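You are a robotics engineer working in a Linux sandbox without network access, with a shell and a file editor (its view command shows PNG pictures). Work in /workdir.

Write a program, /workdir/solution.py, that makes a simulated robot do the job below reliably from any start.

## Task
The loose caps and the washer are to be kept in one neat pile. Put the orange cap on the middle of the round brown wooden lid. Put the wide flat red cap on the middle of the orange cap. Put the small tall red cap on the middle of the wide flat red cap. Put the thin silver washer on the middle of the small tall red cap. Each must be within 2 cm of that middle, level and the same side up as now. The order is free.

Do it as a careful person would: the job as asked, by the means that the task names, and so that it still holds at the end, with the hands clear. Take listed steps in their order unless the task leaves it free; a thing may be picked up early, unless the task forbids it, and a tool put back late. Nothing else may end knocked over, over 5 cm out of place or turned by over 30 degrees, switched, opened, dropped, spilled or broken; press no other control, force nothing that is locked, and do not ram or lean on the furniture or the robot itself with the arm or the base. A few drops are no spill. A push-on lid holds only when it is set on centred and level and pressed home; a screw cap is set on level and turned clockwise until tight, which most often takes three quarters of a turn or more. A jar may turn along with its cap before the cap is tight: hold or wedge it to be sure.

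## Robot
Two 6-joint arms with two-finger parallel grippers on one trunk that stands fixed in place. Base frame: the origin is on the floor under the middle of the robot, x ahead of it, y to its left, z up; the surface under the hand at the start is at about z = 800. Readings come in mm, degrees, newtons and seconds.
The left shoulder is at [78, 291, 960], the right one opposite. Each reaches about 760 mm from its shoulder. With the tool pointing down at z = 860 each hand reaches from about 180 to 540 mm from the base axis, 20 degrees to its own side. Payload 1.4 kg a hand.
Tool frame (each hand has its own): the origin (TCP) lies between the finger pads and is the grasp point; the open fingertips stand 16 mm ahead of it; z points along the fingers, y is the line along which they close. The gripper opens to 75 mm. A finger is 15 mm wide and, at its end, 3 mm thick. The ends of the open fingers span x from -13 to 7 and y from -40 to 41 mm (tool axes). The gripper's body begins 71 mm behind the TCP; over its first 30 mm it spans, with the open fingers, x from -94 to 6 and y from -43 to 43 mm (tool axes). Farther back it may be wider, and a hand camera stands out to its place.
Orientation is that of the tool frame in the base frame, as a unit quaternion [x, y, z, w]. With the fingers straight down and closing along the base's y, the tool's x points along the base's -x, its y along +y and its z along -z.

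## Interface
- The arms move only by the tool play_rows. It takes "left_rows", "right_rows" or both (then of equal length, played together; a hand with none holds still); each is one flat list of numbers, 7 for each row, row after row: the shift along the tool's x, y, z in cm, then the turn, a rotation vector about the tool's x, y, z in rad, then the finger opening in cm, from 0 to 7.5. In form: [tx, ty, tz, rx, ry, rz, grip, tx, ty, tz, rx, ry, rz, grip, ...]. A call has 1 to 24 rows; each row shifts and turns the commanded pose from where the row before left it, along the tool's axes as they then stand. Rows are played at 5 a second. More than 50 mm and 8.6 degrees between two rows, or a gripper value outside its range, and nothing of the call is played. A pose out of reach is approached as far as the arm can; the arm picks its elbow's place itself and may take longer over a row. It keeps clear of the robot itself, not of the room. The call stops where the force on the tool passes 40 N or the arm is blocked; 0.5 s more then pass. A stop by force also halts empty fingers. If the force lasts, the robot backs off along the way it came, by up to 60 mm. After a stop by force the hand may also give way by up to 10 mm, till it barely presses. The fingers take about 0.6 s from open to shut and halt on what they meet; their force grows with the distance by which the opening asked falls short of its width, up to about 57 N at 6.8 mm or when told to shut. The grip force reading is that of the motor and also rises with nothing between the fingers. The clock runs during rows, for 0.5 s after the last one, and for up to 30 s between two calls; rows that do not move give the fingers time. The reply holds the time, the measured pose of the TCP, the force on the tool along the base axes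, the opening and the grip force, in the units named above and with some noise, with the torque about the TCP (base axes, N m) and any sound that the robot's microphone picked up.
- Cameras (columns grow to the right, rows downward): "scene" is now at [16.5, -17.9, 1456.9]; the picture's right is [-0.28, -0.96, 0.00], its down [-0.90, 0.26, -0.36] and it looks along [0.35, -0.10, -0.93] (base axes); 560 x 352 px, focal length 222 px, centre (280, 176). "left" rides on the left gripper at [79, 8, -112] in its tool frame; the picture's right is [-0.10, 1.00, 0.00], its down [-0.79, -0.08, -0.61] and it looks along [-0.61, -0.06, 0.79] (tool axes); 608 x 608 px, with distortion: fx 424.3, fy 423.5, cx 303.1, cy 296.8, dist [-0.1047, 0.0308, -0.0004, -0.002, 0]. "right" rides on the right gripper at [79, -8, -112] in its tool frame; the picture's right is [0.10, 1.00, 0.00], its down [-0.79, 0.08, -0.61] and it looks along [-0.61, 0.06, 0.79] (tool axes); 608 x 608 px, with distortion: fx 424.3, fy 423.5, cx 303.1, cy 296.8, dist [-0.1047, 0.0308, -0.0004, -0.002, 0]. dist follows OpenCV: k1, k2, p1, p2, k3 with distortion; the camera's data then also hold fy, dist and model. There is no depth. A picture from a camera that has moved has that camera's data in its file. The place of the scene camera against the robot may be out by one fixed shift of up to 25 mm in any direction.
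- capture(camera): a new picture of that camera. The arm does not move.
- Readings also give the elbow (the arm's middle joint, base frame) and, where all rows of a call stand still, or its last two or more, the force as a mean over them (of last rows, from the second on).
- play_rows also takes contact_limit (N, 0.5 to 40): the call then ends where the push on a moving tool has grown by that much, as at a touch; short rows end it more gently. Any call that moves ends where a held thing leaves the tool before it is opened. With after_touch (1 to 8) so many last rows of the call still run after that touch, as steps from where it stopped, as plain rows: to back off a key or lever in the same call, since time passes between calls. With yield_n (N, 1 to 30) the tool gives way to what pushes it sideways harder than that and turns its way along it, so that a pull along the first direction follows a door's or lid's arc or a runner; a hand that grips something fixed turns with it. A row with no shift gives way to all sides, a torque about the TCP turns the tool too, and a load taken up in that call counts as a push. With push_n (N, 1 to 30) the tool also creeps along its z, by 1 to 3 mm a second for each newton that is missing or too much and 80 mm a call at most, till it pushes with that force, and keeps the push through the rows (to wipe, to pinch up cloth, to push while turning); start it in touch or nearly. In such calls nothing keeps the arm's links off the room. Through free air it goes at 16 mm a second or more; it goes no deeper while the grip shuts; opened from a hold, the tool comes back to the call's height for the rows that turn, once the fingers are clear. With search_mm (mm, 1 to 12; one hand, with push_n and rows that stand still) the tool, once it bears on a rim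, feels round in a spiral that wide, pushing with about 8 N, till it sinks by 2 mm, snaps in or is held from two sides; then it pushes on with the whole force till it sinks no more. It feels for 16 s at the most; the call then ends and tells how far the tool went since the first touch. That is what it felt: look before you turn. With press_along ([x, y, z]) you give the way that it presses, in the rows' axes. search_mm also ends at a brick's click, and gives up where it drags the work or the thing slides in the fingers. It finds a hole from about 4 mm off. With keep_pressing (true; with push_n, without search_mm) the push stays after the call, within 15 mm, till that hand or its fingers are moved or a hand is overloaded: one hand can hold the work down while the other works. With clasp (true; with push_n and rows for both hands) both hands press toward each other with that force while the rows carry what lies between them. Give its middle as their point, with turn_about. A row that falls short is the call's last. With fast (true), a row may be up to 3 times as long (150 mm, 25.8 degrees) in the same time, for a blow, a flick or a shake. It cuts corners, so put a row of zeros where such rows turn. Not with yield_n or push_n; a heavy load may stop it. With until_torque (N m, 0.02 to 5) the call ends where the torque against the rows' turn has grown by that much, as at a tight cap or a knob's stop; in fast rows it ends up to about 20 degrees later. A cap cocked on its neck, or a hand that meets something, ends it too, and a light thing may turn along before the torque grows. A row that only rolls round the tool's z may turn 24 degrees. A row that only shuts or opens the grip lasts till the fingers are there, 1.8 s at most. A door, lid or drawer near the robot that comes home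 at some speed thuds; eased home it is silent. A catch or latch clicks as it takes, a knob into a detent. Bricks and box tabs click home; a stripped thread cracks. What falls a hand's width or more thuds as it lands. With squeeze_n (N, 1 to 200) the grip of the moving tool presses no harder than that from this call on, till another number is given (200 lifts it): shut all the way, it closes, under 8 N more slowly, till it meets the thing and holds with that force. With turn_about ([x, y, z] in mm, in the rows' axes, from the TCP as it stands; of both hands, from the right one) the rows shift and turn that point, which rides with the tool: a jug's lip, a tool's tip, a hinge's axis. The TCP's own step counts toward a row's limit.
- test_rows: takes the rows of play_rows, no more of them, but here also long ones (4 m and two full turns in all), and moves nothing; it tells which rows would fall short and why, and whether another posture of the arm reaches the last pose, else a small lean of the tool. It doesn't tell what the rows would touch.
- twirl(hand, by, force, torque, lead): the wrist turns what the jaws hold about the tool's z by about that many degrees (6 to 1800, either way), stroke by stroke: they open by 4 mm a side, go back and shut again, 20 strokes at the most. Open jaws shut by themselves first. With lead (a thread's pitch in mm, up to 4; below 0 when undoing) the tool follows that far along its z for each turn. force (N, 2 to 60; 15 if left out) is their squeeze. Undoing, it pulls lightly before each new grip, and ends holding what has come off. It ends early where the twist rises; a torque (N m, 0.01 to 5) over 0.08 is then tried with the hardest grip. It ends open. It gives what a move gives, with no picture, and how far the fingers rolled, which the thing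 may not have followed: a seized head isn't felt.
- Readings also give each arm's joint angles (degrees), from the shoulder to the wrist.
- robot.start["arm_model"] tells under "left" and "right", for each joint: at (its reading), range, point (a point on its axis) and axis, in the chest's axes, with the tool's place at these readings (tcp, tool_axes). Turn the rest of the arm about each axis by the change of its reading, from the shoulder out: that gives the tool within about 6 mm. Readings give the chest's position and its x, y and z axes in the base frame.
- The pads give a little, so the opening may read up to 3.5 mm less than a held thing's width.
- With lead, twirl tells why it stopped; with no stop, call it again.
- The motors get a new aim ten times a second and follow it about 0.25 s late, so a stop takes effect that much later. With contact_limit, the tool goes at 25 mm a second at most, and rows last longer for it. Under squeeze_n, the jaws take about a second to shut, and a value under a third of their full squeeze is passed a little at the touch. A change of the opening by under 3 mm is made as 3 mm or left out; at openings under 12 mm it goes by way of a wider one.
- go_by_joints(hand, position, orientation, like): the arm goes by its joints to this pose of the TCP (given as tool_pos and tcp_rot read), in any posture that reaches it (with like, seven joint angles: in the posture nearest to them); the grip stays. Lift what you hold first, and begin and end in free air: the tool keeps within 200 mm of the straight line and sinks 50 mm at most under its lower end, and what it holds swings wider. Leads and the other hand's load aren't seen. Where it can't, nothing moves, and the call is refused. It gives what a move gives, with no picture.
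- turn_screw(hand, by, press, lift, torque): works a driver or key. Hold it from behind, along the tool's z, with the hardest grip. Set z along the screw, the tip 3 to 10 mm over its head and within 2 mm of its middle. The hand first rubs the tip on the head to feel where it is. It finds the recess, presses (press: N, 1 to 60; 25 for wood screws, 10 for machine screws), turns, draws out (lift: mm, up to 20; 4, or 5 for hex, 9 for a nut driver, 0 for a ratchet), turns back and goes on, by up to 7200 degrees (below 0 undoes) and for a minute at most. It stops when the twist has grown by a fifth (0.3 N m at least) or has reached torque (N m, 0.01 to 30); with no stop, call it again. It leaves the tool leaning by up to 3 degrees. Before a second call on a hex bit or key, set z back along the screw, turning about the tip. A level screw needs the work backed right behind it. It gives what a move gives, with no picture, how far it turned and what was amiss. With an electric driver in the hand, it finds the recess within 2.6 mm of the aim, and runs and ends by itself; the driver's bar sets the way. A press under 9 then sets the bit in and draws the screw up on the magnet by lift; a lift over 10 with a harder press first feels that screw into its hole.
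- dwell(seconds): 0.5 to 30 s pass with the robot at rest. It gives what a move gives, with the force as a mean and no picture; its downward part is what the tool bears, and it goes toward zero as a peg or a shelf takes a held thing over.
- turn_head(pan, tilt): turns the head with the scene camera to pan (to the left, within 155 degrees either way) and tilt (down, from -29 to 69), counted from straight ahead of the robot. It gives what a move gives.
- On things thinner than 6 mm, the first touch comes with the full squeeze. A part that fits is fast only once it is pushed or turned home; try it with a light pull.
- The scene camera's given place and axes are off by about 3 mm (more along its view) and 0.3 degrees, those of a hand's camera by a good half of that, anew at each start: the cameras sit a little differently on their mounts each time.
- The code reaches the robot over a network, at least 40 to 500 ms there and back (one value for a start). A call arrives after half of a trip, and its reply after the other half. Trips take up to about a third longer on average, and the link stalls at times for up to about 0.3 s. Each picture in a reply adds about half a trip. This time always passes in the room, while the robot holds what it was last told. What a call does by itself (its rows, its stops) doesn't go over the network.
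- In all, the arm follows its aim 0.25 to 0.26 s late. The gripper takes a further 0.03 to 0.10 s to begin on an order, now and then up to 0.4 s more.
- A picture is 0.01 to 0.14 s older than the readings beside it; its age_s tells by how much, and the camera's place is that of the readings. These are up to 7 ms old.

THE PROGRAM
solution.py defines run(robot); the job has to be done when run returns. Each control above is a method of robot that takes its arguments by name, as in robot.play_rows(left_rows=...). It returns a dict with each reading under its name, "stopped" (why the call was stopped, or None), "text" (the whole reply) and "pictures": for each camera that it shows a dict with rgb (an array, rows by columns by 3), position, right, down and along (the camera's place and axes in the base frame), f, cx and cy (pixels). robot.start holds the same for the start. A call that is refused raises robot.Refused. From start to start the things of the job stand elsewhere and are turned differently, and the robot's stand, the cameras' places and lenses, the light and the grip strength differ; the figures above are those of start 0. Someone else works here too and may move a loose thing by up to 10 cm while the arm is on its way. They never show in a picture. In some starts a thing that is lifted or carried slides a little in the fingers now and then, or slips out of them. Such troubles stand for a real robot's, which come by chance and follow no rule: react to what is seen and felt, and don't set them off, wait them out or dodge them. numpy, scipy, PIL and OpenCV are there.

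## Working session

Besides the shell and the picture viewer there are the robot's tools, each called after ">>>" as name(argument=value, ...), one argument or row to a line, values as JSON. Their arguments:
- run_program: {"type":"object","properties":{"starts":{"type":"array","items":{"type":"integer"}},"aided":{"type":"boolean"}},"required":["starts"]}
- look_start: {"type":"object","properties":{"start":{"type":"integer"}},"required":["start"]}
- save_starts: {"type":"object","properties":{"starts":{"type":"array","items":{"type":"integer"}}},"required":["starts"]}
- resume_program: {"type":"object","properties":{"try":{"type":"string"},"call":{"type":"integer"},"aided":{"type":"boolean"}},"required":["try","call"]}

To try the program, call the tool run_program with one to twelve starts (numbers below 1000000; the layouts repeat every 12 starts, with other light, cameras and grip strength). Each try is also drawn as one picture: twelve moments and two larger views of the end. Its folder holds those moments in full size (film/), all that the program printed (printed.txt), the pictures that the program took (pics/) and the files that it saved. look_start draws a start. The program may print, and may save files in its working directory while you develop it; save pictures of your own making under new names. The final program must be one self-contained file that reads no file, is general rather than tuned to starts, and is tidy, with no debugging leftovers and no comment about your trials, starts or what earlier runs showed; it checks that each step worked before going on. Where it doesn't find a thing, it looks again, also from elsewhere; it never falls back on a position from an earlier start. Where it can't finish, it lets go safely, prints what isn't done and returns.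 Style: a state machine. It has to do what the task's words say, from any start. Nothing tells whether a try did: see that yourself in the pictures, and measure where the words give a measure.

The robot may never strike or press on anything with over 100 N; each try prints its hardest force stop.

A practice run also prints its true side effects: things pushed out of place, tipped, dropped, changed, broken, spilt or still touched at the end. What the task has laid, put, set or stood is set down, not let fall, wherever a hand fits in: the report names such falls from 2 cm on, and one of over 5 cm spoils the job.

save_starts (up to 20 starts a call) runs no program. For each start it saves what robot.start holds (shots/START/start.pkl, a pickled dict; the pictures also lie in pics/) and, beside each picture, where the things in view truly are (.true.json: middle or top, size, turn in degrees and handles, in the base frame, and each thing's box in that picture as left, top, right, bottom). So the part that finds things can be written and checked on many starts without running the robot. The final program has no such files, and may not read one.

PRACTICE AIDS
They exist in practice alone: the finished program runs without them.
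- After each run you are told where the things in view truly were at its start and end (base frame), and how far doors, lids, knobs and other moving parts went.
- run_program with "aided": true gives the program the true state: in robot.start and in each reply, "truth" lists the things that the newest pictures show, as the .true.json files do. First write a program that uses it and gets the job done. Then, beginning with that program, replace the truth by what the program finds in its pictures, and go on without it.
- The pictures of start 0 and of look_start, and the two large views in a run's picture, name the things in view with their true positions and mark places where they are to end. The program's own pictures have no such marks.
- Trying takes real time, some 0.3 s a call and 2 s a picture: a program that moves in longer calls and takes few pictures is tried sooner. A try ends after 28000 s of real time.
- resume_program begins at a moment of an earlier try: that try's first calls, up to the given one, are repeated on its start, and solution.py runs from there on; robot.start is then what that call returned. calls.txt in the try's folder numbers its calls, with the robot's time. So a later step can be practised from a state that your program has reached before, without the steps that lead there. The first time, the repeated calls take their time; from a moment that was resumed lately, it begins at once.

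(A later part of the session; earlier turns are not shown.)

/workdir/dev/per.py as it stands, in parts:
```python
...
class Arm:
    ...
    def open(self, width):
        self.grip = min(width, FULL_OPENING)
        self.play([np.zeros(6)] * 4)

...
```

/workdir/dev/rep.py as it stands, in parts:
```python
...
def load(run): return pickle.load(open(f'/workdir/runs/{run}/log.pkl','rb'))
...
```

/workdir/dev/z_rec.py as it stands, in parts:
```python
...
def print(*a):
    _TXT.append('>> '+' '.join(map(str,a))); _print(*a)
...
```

View /workdir/dev/m1.png

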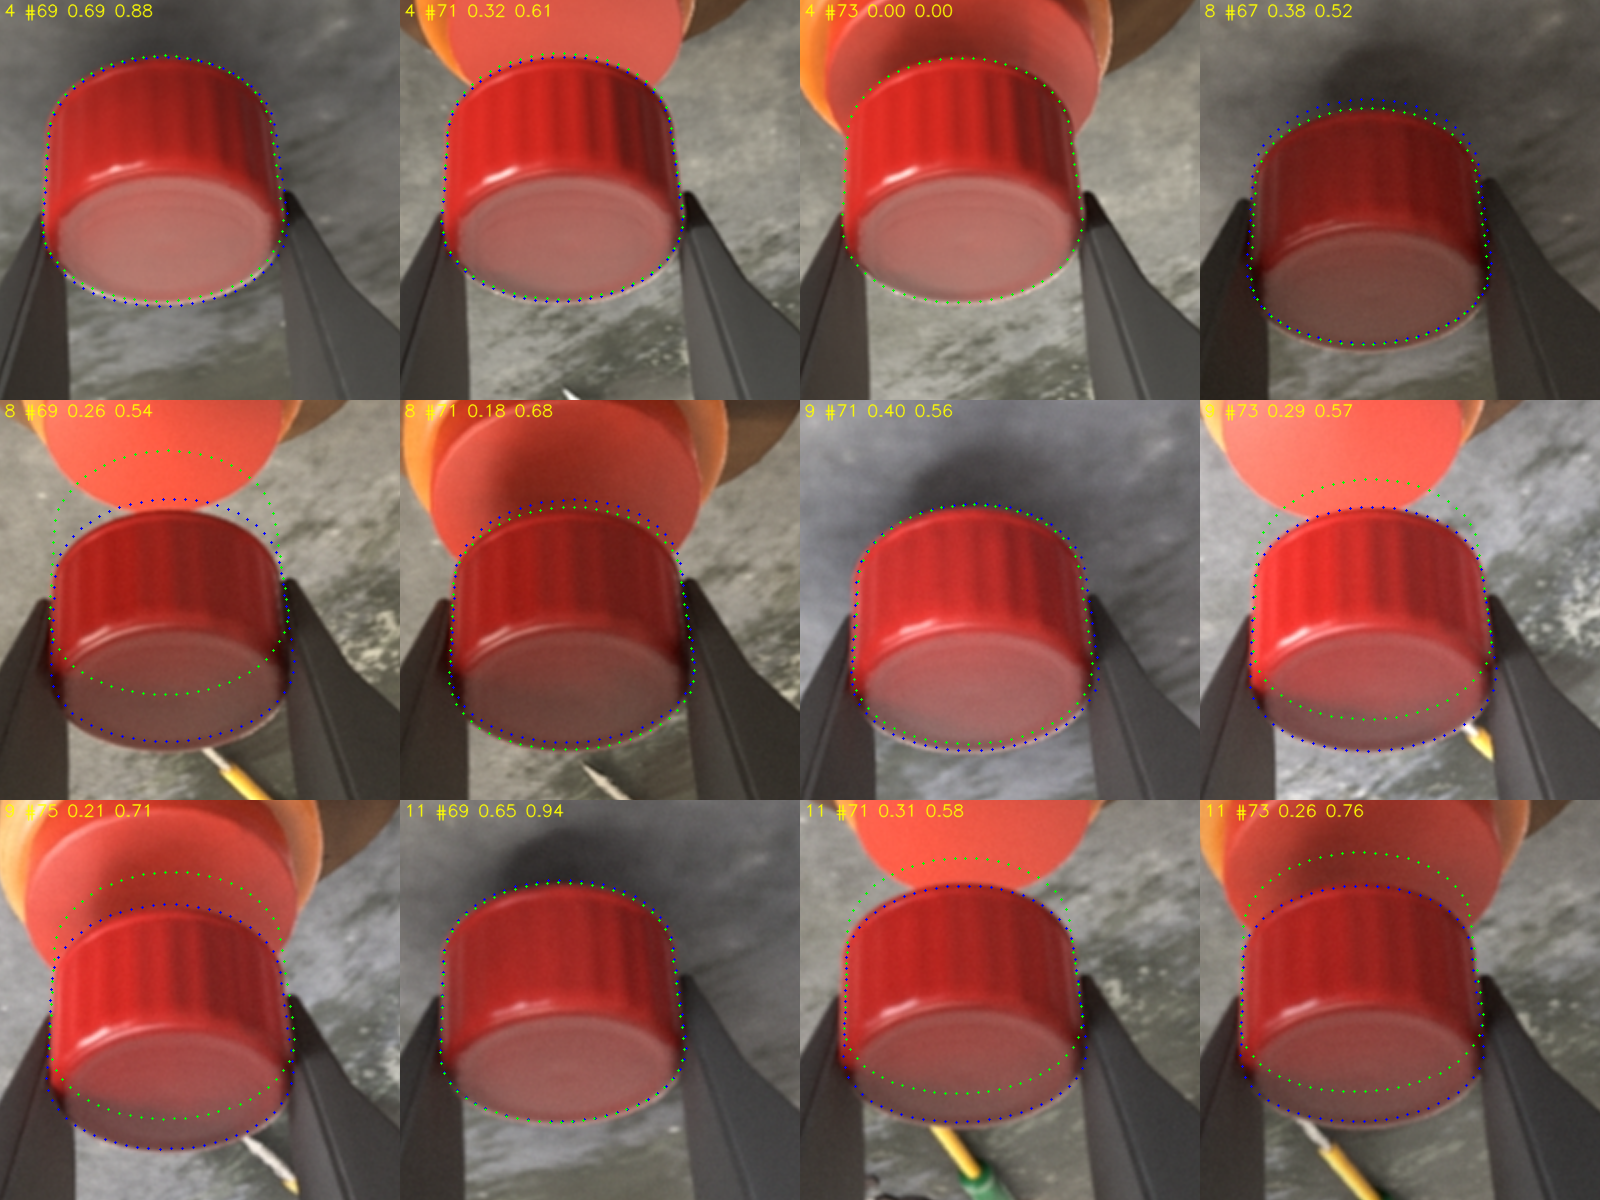

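>>> run_program(
  starts=[100,101,102,103,104,105,106,107,108,109,110,111],
)

```text
start 100: the program ran to its end; ended at 253 s after 159 calls; force stops 0; side effects: washer tipped; picture: runs/009_start100/film.png
truly, at the start (base frame, mm): lid middle [500.0, -100.0, 823.0], turned -90.0 degrees; wooden lid middle [275.0, 54.0, 819.0], turned -9.0 degrees; tin cap middle [440.0, 150.0, 806.0], turned -90.0 degrees; lid middle [480.0, 40.0, 811.0], turned -90.0 degrees; washer middle [338.0, -183.0, 801.0], turned 42.0 degrees; brake pad middle [538.0, -405.0, 806.0], turned -120.0 degrees; wire brush middle [515.0, -600.0, 820.0], turned -86.0 degrees; flake of brake lining middle [548.0, 345.0, 801.0], turned -82.0 degrees; oily cotton waste middle [639.0, 223.0, 819.0]
truly, at the end (base frame, mm): lid middle [272.0, 51.0, 861.0], turned -58.0 degrees; wooden lid middle [275.0, 54.0, 819.0], turned -9.0 degrees; tin cap middle [272.0, 53.0, 889.0], turned -151.0 degrees; lid middle [274.0, 52.0, 906.0], turned -107.0 degrees; washer middle [275.0, 57.0, 919.0], turned 42.0 degrees; brake pad middle [538.0, -405.0, 806.0], turned -120.0 degrees; wire brush middle [515.0, -600.0, 820.0], turned -86.0 degrees; pale cotton waste middle [616.0, 424.0, 825.0]; screwdriver middle [581.0, -266.0, 810.0], turned 150.0 degrees; nut middle [614.0, -615.0, 818.0], turned -50.0 degrees
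orange cap: 1 mm from the middle
wide flat red cap: 1 mm from the middle
small tall red cap: 2 mm from the middle
washer: the right arm was stopped
washer: the right arm was stopped
washer: 4 mm from the middle
The pile is complete.

start 101: the program ran to its end; ended at 241 s after 126 calls; force stops 0; side effects: none; picture: runs/009_start101/film.png
truly, at the start (base frame, mm): lid middle [500.0, -150.0, 823.0], turned -90.0 degrees; wooden lid middle [295.0, 62.0, 819.0], turned -13.0 degrees; tin cap middle [440.0, 100.0, 806.0], turned -90.0 degrees; lid middle [480.0, -10.0, 811.0], turned -90.0 degrees; washer middle [399.0, -189.0, 801.0], turned 32.0 degrees; brake pad middle [538.0, -455.0, 806.0], turned -120.0 degrees; screwdriver middle [581.0, -316.0, 810.0], turned 150.0 degrees; flanged cup middle [711.0, -165.0, 905.0], turned -82.0 degrees; oily cotton waste middle [639.0, 173.0, 819.0]; valve body middle [710.0, -165.0, 841.0], turned -70.0 degrees; brake pad middle [665.0, -428.0, 806.0], turned 173.0 degrees
truly, at the end (base frame, mm): lid middle [294.0, 60.0, 861.0], turned -50.0 degrees; wooden lid middle [295.0, 62.0, 819.0], turned -13.0 degrees; tin cap middle [293.0, 61.0, 889.0], turned -106.0 degrees; lid middle [294.0, 61.0, 906.0], turned -67.0 degrees; washer middle [295.0, 64.0, 919.0], turned 71.0 degrees; brake pad middle [538.0, -455.0, 806.0], turned -120.0 degrees; wire brush middle [515.0, -650.0, 820.0], turned -86.0 degrees; pale cotton waste middle [616.0, 374.0, 825.0]; screwdriver middle [581.0, -316.0, 810.0], turned 150.0 degrees
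orange cap: 1 mm from the middle
wide flat red cap: 1 mm from the middle
small tall red cap: the fingers met something on the way down
small tall red cap: 1 mm from the middle
washer: 3 mm from the middle
The pile is complete.

start 102: the program ran to its end; ended at 247 s after 127 calls; force stops 0; side effects: none; picture: runs/009_start102/film.png
truly, at the start (base frame, mm): lid middle [500.0, -150.0, 823.0], turned -90.0 degrees; wooden lid middle [307.0, -19.0, 819.0], turned -47.0 degrees; tin cap middle [440.0, 100.0, 806.0], turned -90.0 degrees; lid middle [480.0, -10.0, 811.0], turned -90.0 degrees; washer middle [274.0, -252.0, 801.0], turned 147.0 degrees; brake pad middle [538.0, -455.0, 806.0], turned -120.0 degrees; screwdriver middle [581.0, -316.0, 810.0], turned 150.0 degrees; flanged cup middle [711.0, -165.0, 905.0], turned -82.0 degrees; oily cotton waste middle [639.0, 173.0, 819.0]; brake pad middle [665.0, -428.0, 806.0], turned 173.0 degrees
truly, at the end (base frame, mm): lid middle [304.0, -21.0, 861.0], turned -61.0 degrees; wooden lid middle [307.0, -19.0, 819.0], turned -47.0 degrees; tin cap middle [304.0, -22.0, 889.0], turned -113.0 degrees; lid middle [304.0, -20.0, 906.0], turned -93.0 degrees; washer middle [306.0, -16.0, 919.0], turned -87.0 degrees; brake pad middle [538.0, -455.0, 806.0], turned -120.0 degrees; wire brush middle [515.0, -650.0, 820.0], turned -86.0 degrees; pale cotton waste middle [616.0, 374.0, 825.0]; screwdriver middle [581.0, -316.0, 810.0], turned 150.0 degrees
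orange cap: 1 mm from the middle
wide flat red cap: 2 mm from the middle
small tall red cap: the fingers met something on the way down
small tall red cap: 2 mm from the middle
washer: 2 mm from the middle
The pile is complete.

start 103: the program ran to its end; ended at 196 s after 126 calls; force stops 0; side effects: none; picture: runs/009_start103/film.png
truly, at the start (base frame, mm): lid middle [500.0, -150.0, 823.0], turned -90.0 degrees; wooden lid middle [262.0, -96.0, 819.0], turned -99.0 degrees; tin cap middle [440.0, 100.0, 806.0], turned -90.0 degrees; lid middle [480.0, -10.0, 811.0], turned -90.0 degrees; washer middle [417.0, -152.0, 801.0], turned 103.0 degrees; brake pad middle [538.0, -455.0, 806.0], turned -120.0 degrees; screwdriver middle [581.0, -316.0, 810.0], turned 150.0 degrees; flanged cup middle [711.0, -165.0, 905.0], turned -82.0 degrees; valve body middle [710.0, -165.0, 841.0], turned -70.0 degrees; oily cotton waste middle [639.0, 173.0, 819.0]; brake pad middle [665.0, -428.0, 806.0], turned 173.0 degrees
truly, at the end (base frame, mm): lid middle [260.0, -98.0, 861.0], turned -51.0 degrees; wooden lid middle [262.0, -96.0, 819.0], turned -99.0 degrees; tin cap middle [259.0, -97.0, 889.0], turned -125.0 degrees; lid middle [259.0, -96.0, 906.0], turned -63.0 degrees; washer middle [261.0, -94.0, 919.0], turned 119.0 degrees; brake pad middle [538.0, -455.0, 806.0], turned -120.0 degrees; wire brush middle [515.0, -650.0, 820.0], turned -86.0 degrees; pale cotton waste middle [616.0, 374.0, 825.0]; screwdriver middle [581.0, -316.0, 810.0], turned 150.0 degrees
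orange cap: 1 mm from the middle
wide flat red cap: 1 mm from the middle
small tall red cap: 2 mm from the middle
washer: the right arm was stopped
washer: 2 mm from the middle
The pile is complete.

start 104: the program ran to its end; ended at 158 s after 110 calls; force stops 0; side effects: none; picture: runs/009_start104/film.png
truly, at the start (base frame, mm): lid middle [500.0, -150.0, 823.0], turned -90.0 degrees; wooden lid middle [338.0, -40.0, 819.0], turned -62.0 degrees; tin cap middle [440.0, 100.0, 806.0], turned -90.0 degrees; lid middle [480.0, -10.0, 811.0], turned -90.0 degrees; washer middle [288.0, -288.0, 801.0], turned 128.0 degrees; brake pad middle [538.0, -455.0, 806.0], turned -120.0 degrees; screwdriver middle [581.0, -316.0, 810.0], turned 150.0 degrees; flanged cup middle [711.0, -165.0, 905.0], turned -82.0 degrees; oily cotton waste middle [639.0, 173.0, 819.0]; valve body middle [710.0, -165.0, 841.0], turned -70.0 degrees; brake pad middle [665.0, -428.0, 806.0], turned 173.0 degrees
truly, at the end (base frame, mm): lid middle [334.0, -42.0, 861.0], turned -65.0 degrees; wooden lid middle [338.0, -40.0, 819.0], turned -62.0 degrees; tin cap middle [332.0, -42.0, 889.0], turned -111.0 degrees; lid middle [333.0, -44.0, 906.0], turned -103.0 degrees; washer middle [335.0, -44.0, 919.0], turned -169.0 degrees; brake pad middle [538.0, -455.0, 806.0], turned -120.0 degrees; wire brush middle [515.0, -650.0, 820.0], turned -86.0 degrees; pale cotton waste middle [616.0, 374.0, 825.0]; screwdriver middle [581.0, -316.0, 810.0], turned 150.0 degrees
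orange cap: 1 mm from the middle
wide flat red cap: 1 mm from the middle
small tall red cap: 4 mm from the middle
washer: 3 mm from the middle
The pile is complete.

start 105: the program ran to its end; ended at 197 s after 123 calls; force stops 0; side effects: none; picture: runs/009_start105/film.png
truly, at the start (base frame, mm): lid middle [500.0, -150.0, 823.0], turned -90.0 degrees; wooden lid middle [345.0, -74.0, 819.0], turned 38.0 degrees; tin cap middle [440.0, 100.0, 806.0], turned -90.0 degrees; lid middle [480.0, -10.0, 811.0], turned -90.0 degrees; washer middle [258.0, -219.0, 801.0], turned -96.0 degrees; brake pad middle [538.0, -455.0, 806.0], turned -120.0 degrees; screwdriver middle [581.0, -316.0, 810.0], turned 150.0 degrees; flake of brake lining middle [548.0, 295.0, 801.0], turned -82.0 degrees; flanged cup middle [711.0, -165.0, 905.0], turned -82.0 degrees; oily cotton waste middle [639.0, 173.0, 819.0]; brake pad middle [665.0, -428.0, 806.0], turned 173.0 degrees; valve body middle [710.0, -165.0, 841.0], turned -70.0 degrees
truly, at the end (base frame, mm): lid middle [343.0, -77.0, 861.0], turned -72.0 degrees; wooden lid middle [345.0, -74.0, 819.0], turned 38.0 degrees; tin cap middle [342.0, -77.0, 889.0], turned -113.0 degrees; lid middle [340.0, -76.0, 906.0], turned -120.0 degrees; washer middle [344.0, -76.0, 919.0], turned -81.0 degrees; brake pad middle [538.0, -455.0, 806.0], turned -120.0 degrees; pale cotton waste middle [616.0, 374.0, 825.0]; wire brush middle [515.0, -650.0, 820.0], turned -86.0 degrees; screwdriver middle [581.0, -316.0, 810.0], turned 150.0 degrees
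orange cap: 1 mm from the middle
wide flat red cap: 1 mm from the middle
small tall red cap: the fingers met something on the way down
small tall red cap: 2 mm from the middle
washer: 3 mm from the middle
The pile is complete.

start 106: the program ran to its end; ended at 205 s after 120 calls; force stops 0; side effects: none; picture: runs/009_start106/film.png
truly, at the start (base frame, mm): lid middle [550.0, -50.0, 823.0], turned -90.0 degrees; wooden lid middle [326.0, 50.0, 819.0], turned 132.0 degrees; tin cap middle [490.0, 200.0, 806.0], turned -90.0 degrees; lid middle [530.0, 90.0, 811.0], turned -90.0 degrees; washer middle [482.0, -170.0, 801.0], turned -89.0 degrees; brake pad middle [588.0, -355.0, 806.0], turned -120.0 degrees; screwdriver middle [631.0, -216.0, 810.0], turned 150.0 degrees
truly, at the end (base frame, mm): lid middle [322.0, 41.0, 861.0], turned -66.0 degrees; wooden lid middle [326.0, 50.0, 819.0], turned 132.0 degrees; tin cap middle [322.0, 41.0, 889.0], turned -123.0 degrees; lid middle [324.0, 40.0, 906.0], turned -111.0 degrees; washer middle [327.0, 44.0, 919.0], turned -54.0 degrees; wire brush middle [565.0, -550.0, 820.0], turned -86.0 degrees; brake pad middle [588.0, -355.0, 806.0], turned -120.0 degrees; degreaser spray trigger middle [577.0, -716.0, 1025.0], turned to -0.0 degrees (shut 0.0, open 20.0)
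truly, parts that move: degreaser spray trigger turns from 0 (shut) to 20 (open) degrees: -0 at the start, -0 to -0 on the way, -0 at the end
orange cap: 5 mm from the middle
wide flat red cap: 2 mm from the middle
small tall red cap: 3 mm from the middle
washer: 4 mm from the middle
The pile is complete.

start 107: the program ran to its end; ended at 191 s after 111 calls; force stops 0; side effects: none; picture: runs/009_start107/film.png
truly, at the start (base frame, mm): lid middle [550.0, -100.0, 823.0], turned -90.0 degrees; wooden lid middle [387.0, -4.0, 819.0], turned 81.0 degrees; tin cap middle [490.0, 150.0, 806.0], turned -90.0 degrees; lid middle [530.0, 40.0, 811.0], turned -90.0 degrees; washer middle [373.0, -253.0, 801.0], turned 17.0 degrees; plaster chip middle [626.0, 299.0, 802.0], turned -60.0 degrees; oily cotton waste middle [689.0, 223.0, 819.0]; brake pad middle [588.0, -405.0, 806.0], turned -120.0 degrees; screwdriver middle [631.0, -266.0, 810.0], turned 150.0 degrees
truly, at the end (base frame, mm): lid middle [385.0, -6.0, 861.0], turned -69.0 degrees; wooden lid middle [387.0, -4.0, 819.0], turned 81.0 degrees; tin cap middle [384.0, -6.0, 889.0], turned -114.0 degrees; lid middle [386.0, -8.0, 906.0], turned -105.0 degrees; washer middle [389.0, -4.0, 919.0], turned 61.0 degrees; brake pad middle [588.0, -405.0, 806.0], turned -120.0 degrees; wire brush middle [565.0, -600.0, 820.0], turned -86.0 degrees
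orange cap: 0 mm from the middle
wide flat red cap: 1 mm from the middle
small tall red cap: 4 mm from the middle
washer: 6 mm from the middle
The pile is complete.

start 108: the program ran to its end; ended at 195 s after 136 calls; force stops 0; side effects: none; picture: runs/009_start108/film.png
truly, at the start (base frame, mm): lid middle [500.0, -50.0, 823.0], turned -90.0 degrees; wooden lid middle [315.0, 65.0, 819.0], turned 80.0 degrees; tin cap middle [440.0, 200.0, 806.0], turned -90.0 degrees; lid middle [480.0, 90.0, 811.0], turned -90.0 degrees; washer middle [342.0, -246.0, 801.0], turned 25.0 degrees; brake pad middle [538.0, -355.0, 806.0], turned -120.0 degrees; screwdriver middle [581.0, -216.0, 810.0], turned 150.0 degrees; flanged cup middle [711.0, -65.0, 905.0], turned -82.0 degrees
truly, at the end (base frame, mm): lid middle [313.0, 63.0, 861.0], turned -64.0 degrees; wooden lid middle [315.0, 65.0, 819.0], turned 80.0 degrees; tin cap middle [311.0, 63.0, 889.0], turned -101.0 degrees; lid middle [311.0, 63.0, 906.0], turned -107.0 degrees; washer middle [314.0, 59.0, 919.0], turned -6.0 degrees; brake pad middle [538.0, -355.0, 806.0], turned -120.0 degrees; wire brush middle [515.0, -550.0, 820.0], turned -86.0 degrees; degreaser spray trigger middle [527.0, -716.0, 1025.0], turned to -0.0 degrees (shut 0.0, open 20.0); pale cotton waste middle [616.0, 474.0, 825.0]; nut middle [614.0, -565.0, 818.0], turned -50.0 degrees; degreaser spray middle [540.0, -750.0, 935.0], turned -70.0 degrees
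truly, parts that move: degreaser spray trigger turns from 0 (shut) to 20 (open) degrees: -0 at the start, -0 to -0 on the way, -0 at the end
orange cap: 0 mm from the middle
wide flat red cap: 1 mm from the middle
small tall red cap: 1 mm from the middle
washer: the right arm was stopped
washer: 4 mm from the middle
The pile is complete.

start 109: the program ran to its end; ended at 181 s after 106 calls; force stops 0; side effects: none; picture: runs/009_start109/film.png
truly, at the start (base frame, mm): lid middle [500.0, -100.0, 823.0], turned -90.0 degrees; wooden lid middle [302.0, -151.0, 819.0], turned 26.0 degrees; tin cap middle [440.0, 150.0, 806.0], turned -90.0 degrees; lid middle [480.0, 40.0, 811.0], turned -90.0 degrees; washer middle [416.0, -89.0, 801.0], turned -38.0 degrees; flake of brake lining middle [548.0, 345.0, 801.0], turned -82.0 degrees; oily cotton waste middle [639.0, 223.0, 819.0]; brake pad middle [538.0, -405.0, 806.0], turned -120.0 degrees; screwdriver middle [581.0, -266.0, 810.0], turned 150.0 degrees; flanged cup middle [711.0, -115.0, 905.0], turned -82.0 degrees
truly, at the end (base frame, mm): lid middle [297.0, -158.0, 861.0], turned -85.0 degrees; wooden lid middle [302.0, -151.0, 819.0], turned 26.0 degrees; tin cap middle [295.0, -156.0, 889.0], turned -130.0 degrees; lid middle [295.0, -158.0, 906.0], turned -119.0 degrees; washer middle [297.0, -158.0, 919.0], turned 5.0 degrees; brake pad middle [538.0, -405.0, 806.0], turned -120.0 degrees; wire brush middle [515.0, -600.0, 820.0], turned -86.0 degrees; pale cotton waste middle [616.0, 424.0, 825.0]; degreaser spray trigger middle [527.0, -766.0, 1025.0], turned to -0.0 degrees (shut 0.0, open 20.0); screwdriver middle [581.0, -266.0, 810.0], turned 150.0 degrees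; nut middle [614.0, -615.0, 818.0], turned -50.0 degrees
truly, parts that move: degreaser spray trigger turns from 0 (shut) to 20 (open) degrees: -0 at the start, -0 to -0 on the way, -0 at the end
orange cap: 3 mm from the middle
wide flat red cap: 1 mm from the middle
small tall red cap: 2 mm from the middle
washer: 2 mm from the middle
The pile is complete.

start 110: the program ran to its end; ended at 518 s after 241 calls; force stops 0; side effects: washer on the floor; washer was dropped, not set down; picture: runs/009_start110/film.png
truly, at the start (base frame, mm): lid middle [550.0, -50.0, 823.0], turned -90.0 degrees; wooden lid middle [321.0, 28.0, 819.0], turned -18.0 degrees; tin cap middle [490.0, 200.0, 806.0], turned -90.0 degrees; lid middle [530.0, 90.0, 811.0], turned -90.0 degrees; washer middle [343.0, -148.0, 801.0], turned 19.0 degrees; oily cotton waste middle [689.0, 273.0, 819.0]
truly, at the end (base frame, mm): lid middle [318.0, 26.0, 861.0], turned -68.0 degrees; wooden lid middle [321.0, 28.0, 819.0], turned -18.0 degrees; tin cap middle [317.0, 25.0, 889.0], turned -146.0 degrees; lid middle [317.0, 25.0, 906.0], turned -113.0 degrees; brake pad middle [588.0, -355.0, 806.0], turned -120.0 degrees; wire brush middle [565.0, -550.0, 820.0], turned -86.0 degrees; flake of brake lining middle [598.0, 396.0, 801.0], turned -82.0 degrees; plaster chip middle [626.0, 349.0, 802.0], turned -60.0 degrees
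truly, parts that move: degreaser spray trigger turns from 0 (shut) to 20 (open) degrees: -0 at the start, -0 to -0 on the way, -0 at the end
orange cap: 0 mm from the middle
wide flat red cap: 2 mm from the middle
small tall red cap: 0 mm from the middle
washer: the right arm was stopped
washer: not where it was expected
washer: not where it was expected
Not done: the washer is not on the middle of the small tall red cap.

start 111: the program ran to its end; ended at 205 s after 117 calls; force stops 0; side effects: none; picture: runs/009_start111/film.png
truly, at the start (base frame, mm): lid middle [500.0, -100.0, 823.0], turned -90.0 degrees; wooden lid middle [283.0, 82.0, 819.0], turned -180.0 degrees; tin cap middle [440.0, 150.0, 806.0], turned -90.0 degrees; lid middle [480.0, 40.0, 811.0], turned -90.0 degrees; washer middle [408.0, -226.0, 801.0], turned 158.0 degrees; brake pad middle [538.0, -405.0, 806.0], turned -120.0 degrees; screwdriver middle [581.0, -266.0, 810.0], turned 150.0 degrees; flanged cup middle [711.0, -115.0, 905.0], turned -82.0 degrees; flake of brake lining middle [548.0, 345.0, 801.0], turned -82.0 degrees; oily cotton waste middle [639.0, 223.0, 819.0]
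truly, at the end (base frame, mm): lid middle [280.0, 79.0, 861.0], turned -42.0 degrees; wooden lid middle [283.0, 82.0, 819.0], turned -180.0 degrees; tin cap middle [279.0, 79.0, 889.0], turned -113.0 degrees; lid middle [280.0, 78.0, 906.0], turned -102.0 degrees; washer middle [280.0, 80.0, 919.0], turned -167.0 degrees; brake pad middle [538.0, -405.0, 806.0], turned -120.0 degrees; wire brush middle [515.0, -600.0, 820.0], turned -86.0 degrees; pale cotton waste middle [616.0, 424.0, 825.0]; screwdriver middle [581.0, -266.0, 810.0], turned 150.0 degrees; nut middle [614.0, -615.0, 818.0], turned -50.0 degrees
truly, parts that move: degreaser spray trigger turns from 0 (shut) to 20 (open) degrees: -0 at the start, -0 to -0 on the way, -0 at the end
orange cap: 1 mm from the middle
wide flat red cap: 1 mm from the middle
small tall red cap: 2 mm from the middle
washer: 2 mm from the middle
The pile is complete.
```

```bash
cd /workdir; for s in 100 103 108 110; do echo "------ $s"; grep -n -B12 -A14 "was stopped" runs/009_start$s/trace.txt | grep -v "      err" | cut -c1-210; done | head -170
```

```text
------ 100
255-  #100 t155.8 r n1 [390.9, -103.6, 818.4] w 39.6 gf 0.3 Fz 6.2 
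257-  #101 t156.7 r n1 [390.9, -103.5, 818.9] w 39.6 gf 0.1 Fz 2.3 
258-  #102 t159.8 r n6 [391.6, -102.9, 818.6] w 22.6 gf 16.1 Fz 2.5 
259-  #103 t161.2 r n3 [390.2, -103.3, 842.3] w 22.6 gf 16.1 Fz -2.0 
261-  #104 capture {'camera': 'right'}
262-    fit washer [ 390.  -103.3  826. ] d [-0.3 -0.1 -0.5] 0.81 1.00
263-    load True [ 2.9  0.1 16. ]
264-== GRASP -> CARRY [washer]
265-  #105 t164.9 r n18 [361.8, -60.5, 880.2] w 0.0 gf 0.1 Fz -0.3 ['stopped in row 7 (right hand): the held thing left the tool; the commanded pose is now the measured one']
266:>> washer: the right arm was stopped
267-  #106 t166.6 r n4 [361.8, -60.5, 880.2] w 40.1 gf 0.0 Fz 0.6 
268-  #107 t168.3 r n5 [361.5, -61.1, 917.6] w 40.1 gf 0.0 Fz -2.7 
270-== RECOVER -> SURVEY [washer]
271-  #108 t172.9 r n19 [249.1, -428.5, 999.3] w 74.9 gf 0.0 Fz -2.3 
273-  #109 turn_head {'pan': 0, 'tilt': 60}
274-  #110 capture {'camera': 'scene'}
275-== SURVEY -> CHOOSE [washer]
276-== CHOOSE -> APPROACH [washer]
277-    plan right lean 10 yaw 32.5
278-  #111 t180.6 r n17 [412.8, -131.4, 924.6] w 38.9 gf 0.0 Fz -1.1 
280-  #112 capture {'camera': 'right'}
--
299-  #120 t190.0 r n1 [379.4, -78.8, 818.8] w 38.9 gf 0.3 Fz 5.8 
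301-  #121 t190.9 r n1 [379.9, -79.6, 819.3] w 38.9 gf 0.1 Fz 1.0 
302-  #122 t194.0 r n6 [380.0, -80.1, 819.3] w 22.6 gf 15.2 Fz 2.4 
303-  #123 t195.3 r n3 [380.1, -79.4, 842.2] w 22.6 gf 15.5 Fz -3.0 
305-  #124 capture {'camera': 'right'}
306-    fit washer [380.9 -78.7 825.8] d [ 0.2  0.2 -0.2] 0.81 1.00
307-    load True [ 1.6  0.1 16.3]
308-== GRASP -> CARRY [washer]
309-  #125 t198.3 r n16 [378.8, -77.3, 875.5] w 0.0 gf 1.7 Fz -0.4 ['stopped in row 4 (right hand): the held thing left the tool; the commanded pose is now the measured one']
310:>> washer: the right arm was stopped
311-  #126 t200.0 r n4 [378.8, -77.3, 875.6] w 40.1 gf 0.0 Fz 0.4 
312-  #127 t201.8 r n5 [377.1, -78.4, 912.1] w 40.1 gf 0.0 Fz -2.4 
314-== RECOVER -> SURVEY [washer]
315-  #128 t206.3 r n19 [251.7, -428.5, 1000.5] w 74.9 gf 0.0 Fz -1.1 
317-  #129 turn_head {'pan': 0, 'tilt': 60}
318-  #130 capture {'camera': 'scene'}
319-== SURVEY -> CHOOSE [washer]
320-== CHOOSE -> APPROACH [washer]
321-    plan right lean 10 yaw 30.1
322-  #131 t214.1 r n17 [419.3, -146.3, 923.0] w 39.1 gf 0.1 Fz -2.3 
324-  #132 capture {'camera': 'right'}
------ 103
229-  #90 t138.2 r n1 [416.8, -141.5, 815.2] w 39.1 gf 0.3 Fz 2.8 
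231-  #91 t139.0 r n1 [416.4, -141.1, 815.6] w 39.1 gf 0.2 Fz 2.7 
232-  #92 t142.1 r n6 [416.4, -141.1, 815.4] w 22.8 gf 14.8 Fz 2.5 
233-  #93 t143.3 r n3 [418.0, -141.2, 838.6] w 22.8 gf 15.0 Fz -1.3 
235-  #94 capture {'camera': 'right'}
236-    fit washer [ 415.9 -141.6  820.7] d [-1.8 -0.2 -2.1] 0.61 0.75
237-    load True [ 2.1  0.5 17.9]
238-== GRASP -> CARRY [washer]
239-  #95 t146.4 r n17 [404.3, -136.0, 871.5] w 0.0 gf 13.6 Fz -0.4 ['stopped in row 5 (right hand): the held thing left the tool; the commanded pose is now the measured one']
240:>> washer: the right arm was stopped
241-  #96 t148.2 r n4 [404.5, -136.2, 871.5] w 39.9 gf 0.0 Fz -0.3 
242-  #97 t149.9 r n5 [403.4, -136.7, 909.4] w 39.9 gf 0.1 Fz -2.8 
244-== RECOVER -> SURVEY [washer]
245-  #98 t154.0 r n17 [248.8, -430.2, 1001.6] w 74.9 gf 0.2 Fz -2.3 
247-  #99 turn_head {'pan': 0, 'tilt': 60}
248-  #100 capture {'camera': 'scene'}
249-== SURVEY -> CHOOSE [washer]
250-== CHOOSE -> APPROACH [washer]
251-    plan right lean 0 yaw 24.9
252-  #101 t161.6 r n16 [437.8, -173.4, 922.9] w 39.1 gf 0.1 Fz 0.3 
254-  #102 capture {'camera': 'right'}
------ 108
238-  #93 t129.9 r n1 [342.1, -242.8, 817.2] w 38.9 gf 0.1 Fz 5.9 
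240-  #94 t130.7 r n1 [342.1, -242.9, 817.4] w 38.9 gf 0.2 Fz 3.3 
241-  #95 t133.6 r n6 [342.1, -241.6, 817.5] w 22.3 gf 16.1 Fz 1.3 
242-  #96 t134.8 r n3 [343.0, -241.3, 842.7] w 22.3 gf 15.9 Fz -3.6 
244-  #97 capture {'camera': 'right'}
245-    fit washer [ 344.4 -241.1  824.1] d [-0.3 -0.2 -2.3] 0.83 1.00
246-    load True [ 3.3 -0.1 18.3]
247-== GRASP -> CARRY [washer]
248-  #98 t139.0 r n24 [320.0, -50.2, 935.9] w 0.0 gf 8.3 Fz -0.8 ['heard: thud', 'stopped in row 15 (right hand): the held thing left the tool; the commanded pose is now the measured one']
249:>> washer: the right arm was stopped
250-  #99 t140.6 r n4 [320.2, -50.5, 935.9] w 40.0 gf 0.0 Fz 0.7 
251-  #100 t142.2 r n5 [320.2, -51.1, 974.0] w 40.0 gf 0.0 Fz -3.0 
253-== RECOVER -> SURVEY [washer]
254-  #101 t146.6 r n19 [249.6, -428.9, 1000.4] w 74.9 gf 0.0 Fz -3.7 
256-  #102 turn_head {'pan': 0, 'tilt': 60}
257-  #103 capture {'camera': 'scene'}
258-== SURVEY -> CHOOSE [washer]
259-== CHOOSE -> APPROACH [washer]
260-    plan left lean 5 yaw -25.4
261-  #104 t156.3 l n24 [334.1, -37.4, 926.1] w 38.9 gf 0.0 Fz 2.4 
263-  #105 capture {'camera': 'left'}
------ 110
232-  #91 t144.6 r n1 [343.9, -141.1, 818.6] w 39.0 gf 0.0 Fz 3.8 
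234-  #92 t145.5 r n1 [344.0, -141.1, 819.1] w 39.0 gf 0.2 Fz 1.3 
235-  #93 t148.4 r n6 [344.1, -141.4, 819.0] w 22.6 gf 16.5 Fz 0.4 
236-  #94 t149.8 r n3 [344.4, -141.6, 844.3] w 22.6 gf 16.4 Fz -3.7 
238-  #95 capture {'camera': 'right'}
239-    fit washer [ 344.5 -141.4  826.7] d [-0.3  0.  -1.6] 0.78 0.97
240-    load True [ 2.7  0.2 17.4]
241-== GRASP -> CARRY [washer]
242-  #96 t154.5 r n16 [324.5, -11.6, 962.2] w 0.0 gf 44.4 Fz 0.0 ['heard: thud, thud', 'stopped in row 12 (right hand): the held thing left the tool; the commanded pose is now the measured one']
243:>> washer: the right arm was stopped
244-  #97 t156.4 r n4 [324.6, -11.7, 962.2] w 40.0 gf 0.2 Fz -0.7 
245-  #98 t158.1 r n5 [323.9, -11.7, 1001.5] w 40.0 gf 0.0 Fz -4.6 
247-== RECOVER -> SURVEY [washer]
248-  #99 t163.1 r n21 [249.2, -429.2, 1000.1] w 75.0 gf 0.1 Fz -2.7 
250-  #100 turn_head {'pan': 0, 'tilt': 60}
251-  #101 capture {'camera': 'scene'}
252-== SURVEY -> CHOOSE [washer]
253-== CHOOSE -> APPROACH [washer]
254-    plan None
255->> washer: not where it was expected
256-== APPROACH -> SURVEY [washer]
257-  #102 turn_head {'pan': 0, 'tilt': 60}
```

```bash
cd /workdir; python3 - <<'E'
import pickle
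for s in (100,103,108,110):
    L=pickle.load(open(f'runs/009_start{s}/log.pkl','rb'))
    for i,(n,k,o) in enumerate(L):
        if o.get('stopped') or 'sound' in o.get('text','').lower() or 'heard' in o.get('text',''):
            print(s,i,n,len(k.get('right_rows',[]))//7,o['stopped'],'|',o['text'].split('head pan')[-1], o.get('right_grip_width'), [x for x in o.keys() if not x.startswith(('left','right'))])
E
for s in 101 102 105; do echo "------ $s"; grep -n -B9 -A1 "met something" runs/009_start$s/trace.txt | cut -c1-210; done
```

```text
100 105 play_rows 18 stopped in row 7 (right hand): the held thing left the tool; the commanded pose is now the measured one | , tilt: [0.0, 60.1]
stopped in row 7 (right hand): the held thing left the tool; the commanded pose is now the measured one 0.0 ['stopped', 'text', 't', 'chest position', 'chest axes', 'head pan, tilt', 'stopped in row 7 (right hand)', 'pictures']
100 125 play_rows 16 stopped in row 4 (right hand): the held thing left the tool; the commanded pose is now the measured one | , tilt: [0.0, 60.1]
stopped in row 4 (right hand): the held thing left the tool; the commanded pose is now the measured one 0.0 ['stopped', 'text', 't', 'chest position', 'chest axes', 'head pan, tilt', 'stopped in row 4 (right hand)', 'pictures']
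103 95 play_rows 17 stopped in row 5 (right hand): the held thing left the tool; the commanded pose is now the measured one | , tilt: [-0.1, 60.1]
stopped in row 5 (right hand): the held thing left the tool; the commanded pose is now the measured one 0.0 ['stopped', 'text', 't', 'chest position', 'chest axes', 'head pan, tilt', 'stopped in row 5 (right hand)', 'pictures']
108 98 play_rows 24 stopped in row 15 (right hand): the held thing left the tool; the commanded pose is now the measured one | , tilt: [-0.1, 60.1]
heard: thud
stopped in row 15 (right hand): the held thing left the tool; the commanded pose is now the measured one 0.0 ['stopped', 'text', 't', 'chest position', 'chest axes', 'head pan, tilt', 'heard', 'stopped in row 15 (right hand)', 'pictures']
110 96 play_rows 16 stopped in row 12 (right hand): the held thing left the tool; the commanded pose is now the measured one | , tilt: [0.0, 60.0]
heard: thud, thud
stopped in row 12 (right hand): the held thing left the tool; the commanded pose is now the measured one 0.0 ['stopped', 'text', 't', 'chest position', 'chest axes', 'head pan, tilt', 'heard', 'stopped in row 12 (right hand)', 'pictures']
------ 101
166-    fit tall [481.4  -6.4 797.9] d [-2.4  1.1  2.2] 1.00 1.00
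167-    plan right lean 20 yaw 34.9
168-== APPROACH -> GRASP [small tall red cap]
169-  #68 t132.1 r n5 [478.1, -8.9, 839.3] w 56.8 gf 0.0 Fz 0.5 
170-      err [-1.9 -1.5 -7. ] [-0.8  0.6  0.2] 
171-  #69 capture {'camera': 'right'}
172-    fit tall [483.   -6.9 799.7] d [-1.4 -0.5  1.8] 1.00 1.00
173-  #70 t134.3 r n2 [483.6, -6.4, 834.5] w 56.8 gf 0.0 Fz 0.8 
174-      err [2.  1.5 6.4] [ 0.4 -0.5  0.1] 
175:>> small tall red cap: the fingers met something on the way down
176-  #71 t136.1 r n4 [483.6, -6.5, 834.5] w 56.8 gf 0.0 Fz 0.8 
------ 102
154-    fit tall [481.9  -3.8 798.5] d [-1.5 -1.5  2. ] 1.00 1.00
155-    plan right lean 20 yaw 50.1
156-== APPROACH -> GRASP [small tall red cap]
157-  #63 t123.4 r n6 [480.9, -6.9, 842.2] w 56.9 gf 0.2 Fz -0.6 
158-      err [ 0.1 -1.8 -4.7] [-0.5  0.4 -0.2] 
159-  #64 capture {'camera': 'right'}
160-    fit tall [483.6  -4.4 800.4] d [-1.2 -0.5  1.9] 1.00 1.00
161-  #65 t125.8 r n3 [484.1, -3.8, 834.8] w 56.9 gf 0.0 Fz 2.4 
162-      err [1.6 1.9 6. ] [ 0.3 -0.7 -0.2] 
163:>> small tall red cap: the fingers met something on the way down
164-  #66 t127.6 r n4 [484.0, -3.9, 834.6] w 56.9 gf 0.0 Fz 2.9 
------ 105
154-      err [ 0.1  2.1 -5.1] [0.6 0.4 0.2] 
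155-  #62 capture {'camera': 'left'}
156-    fit tall [475.6 -25.  806.2] d [-0.6 -1.   0.4] 1.00 1.00
157-  #63 t98.1 l n1 [474.7, -23.7, 849.1] w 56.9 gf 0.0 Fz -1.9 
158-      err [ 0.5  0.3 -5.5] [ 0.   0.3 -0. ] 
159-  #64 capture {'camera': 'left'}
160-    fit tall [475.6 -25.3 808.4] d [ 0.  -0.2  2.1] 1.00 1.00
161-  #65 t99.8 l n2 [476.1, -26.1, 843.9] w 56.9 gf 0.0 Fz 0.1 
162-      err [ 1.9 -1.9  7.1] [-0.4 -0.3 -0. ] 
163:>> small tall red cap: the fingers met something on the way down
164-  #66 t101.3 l n4 [476.0, -26.3, 844.0] w 56.9 gf 0.0 Fz 1.3 
```

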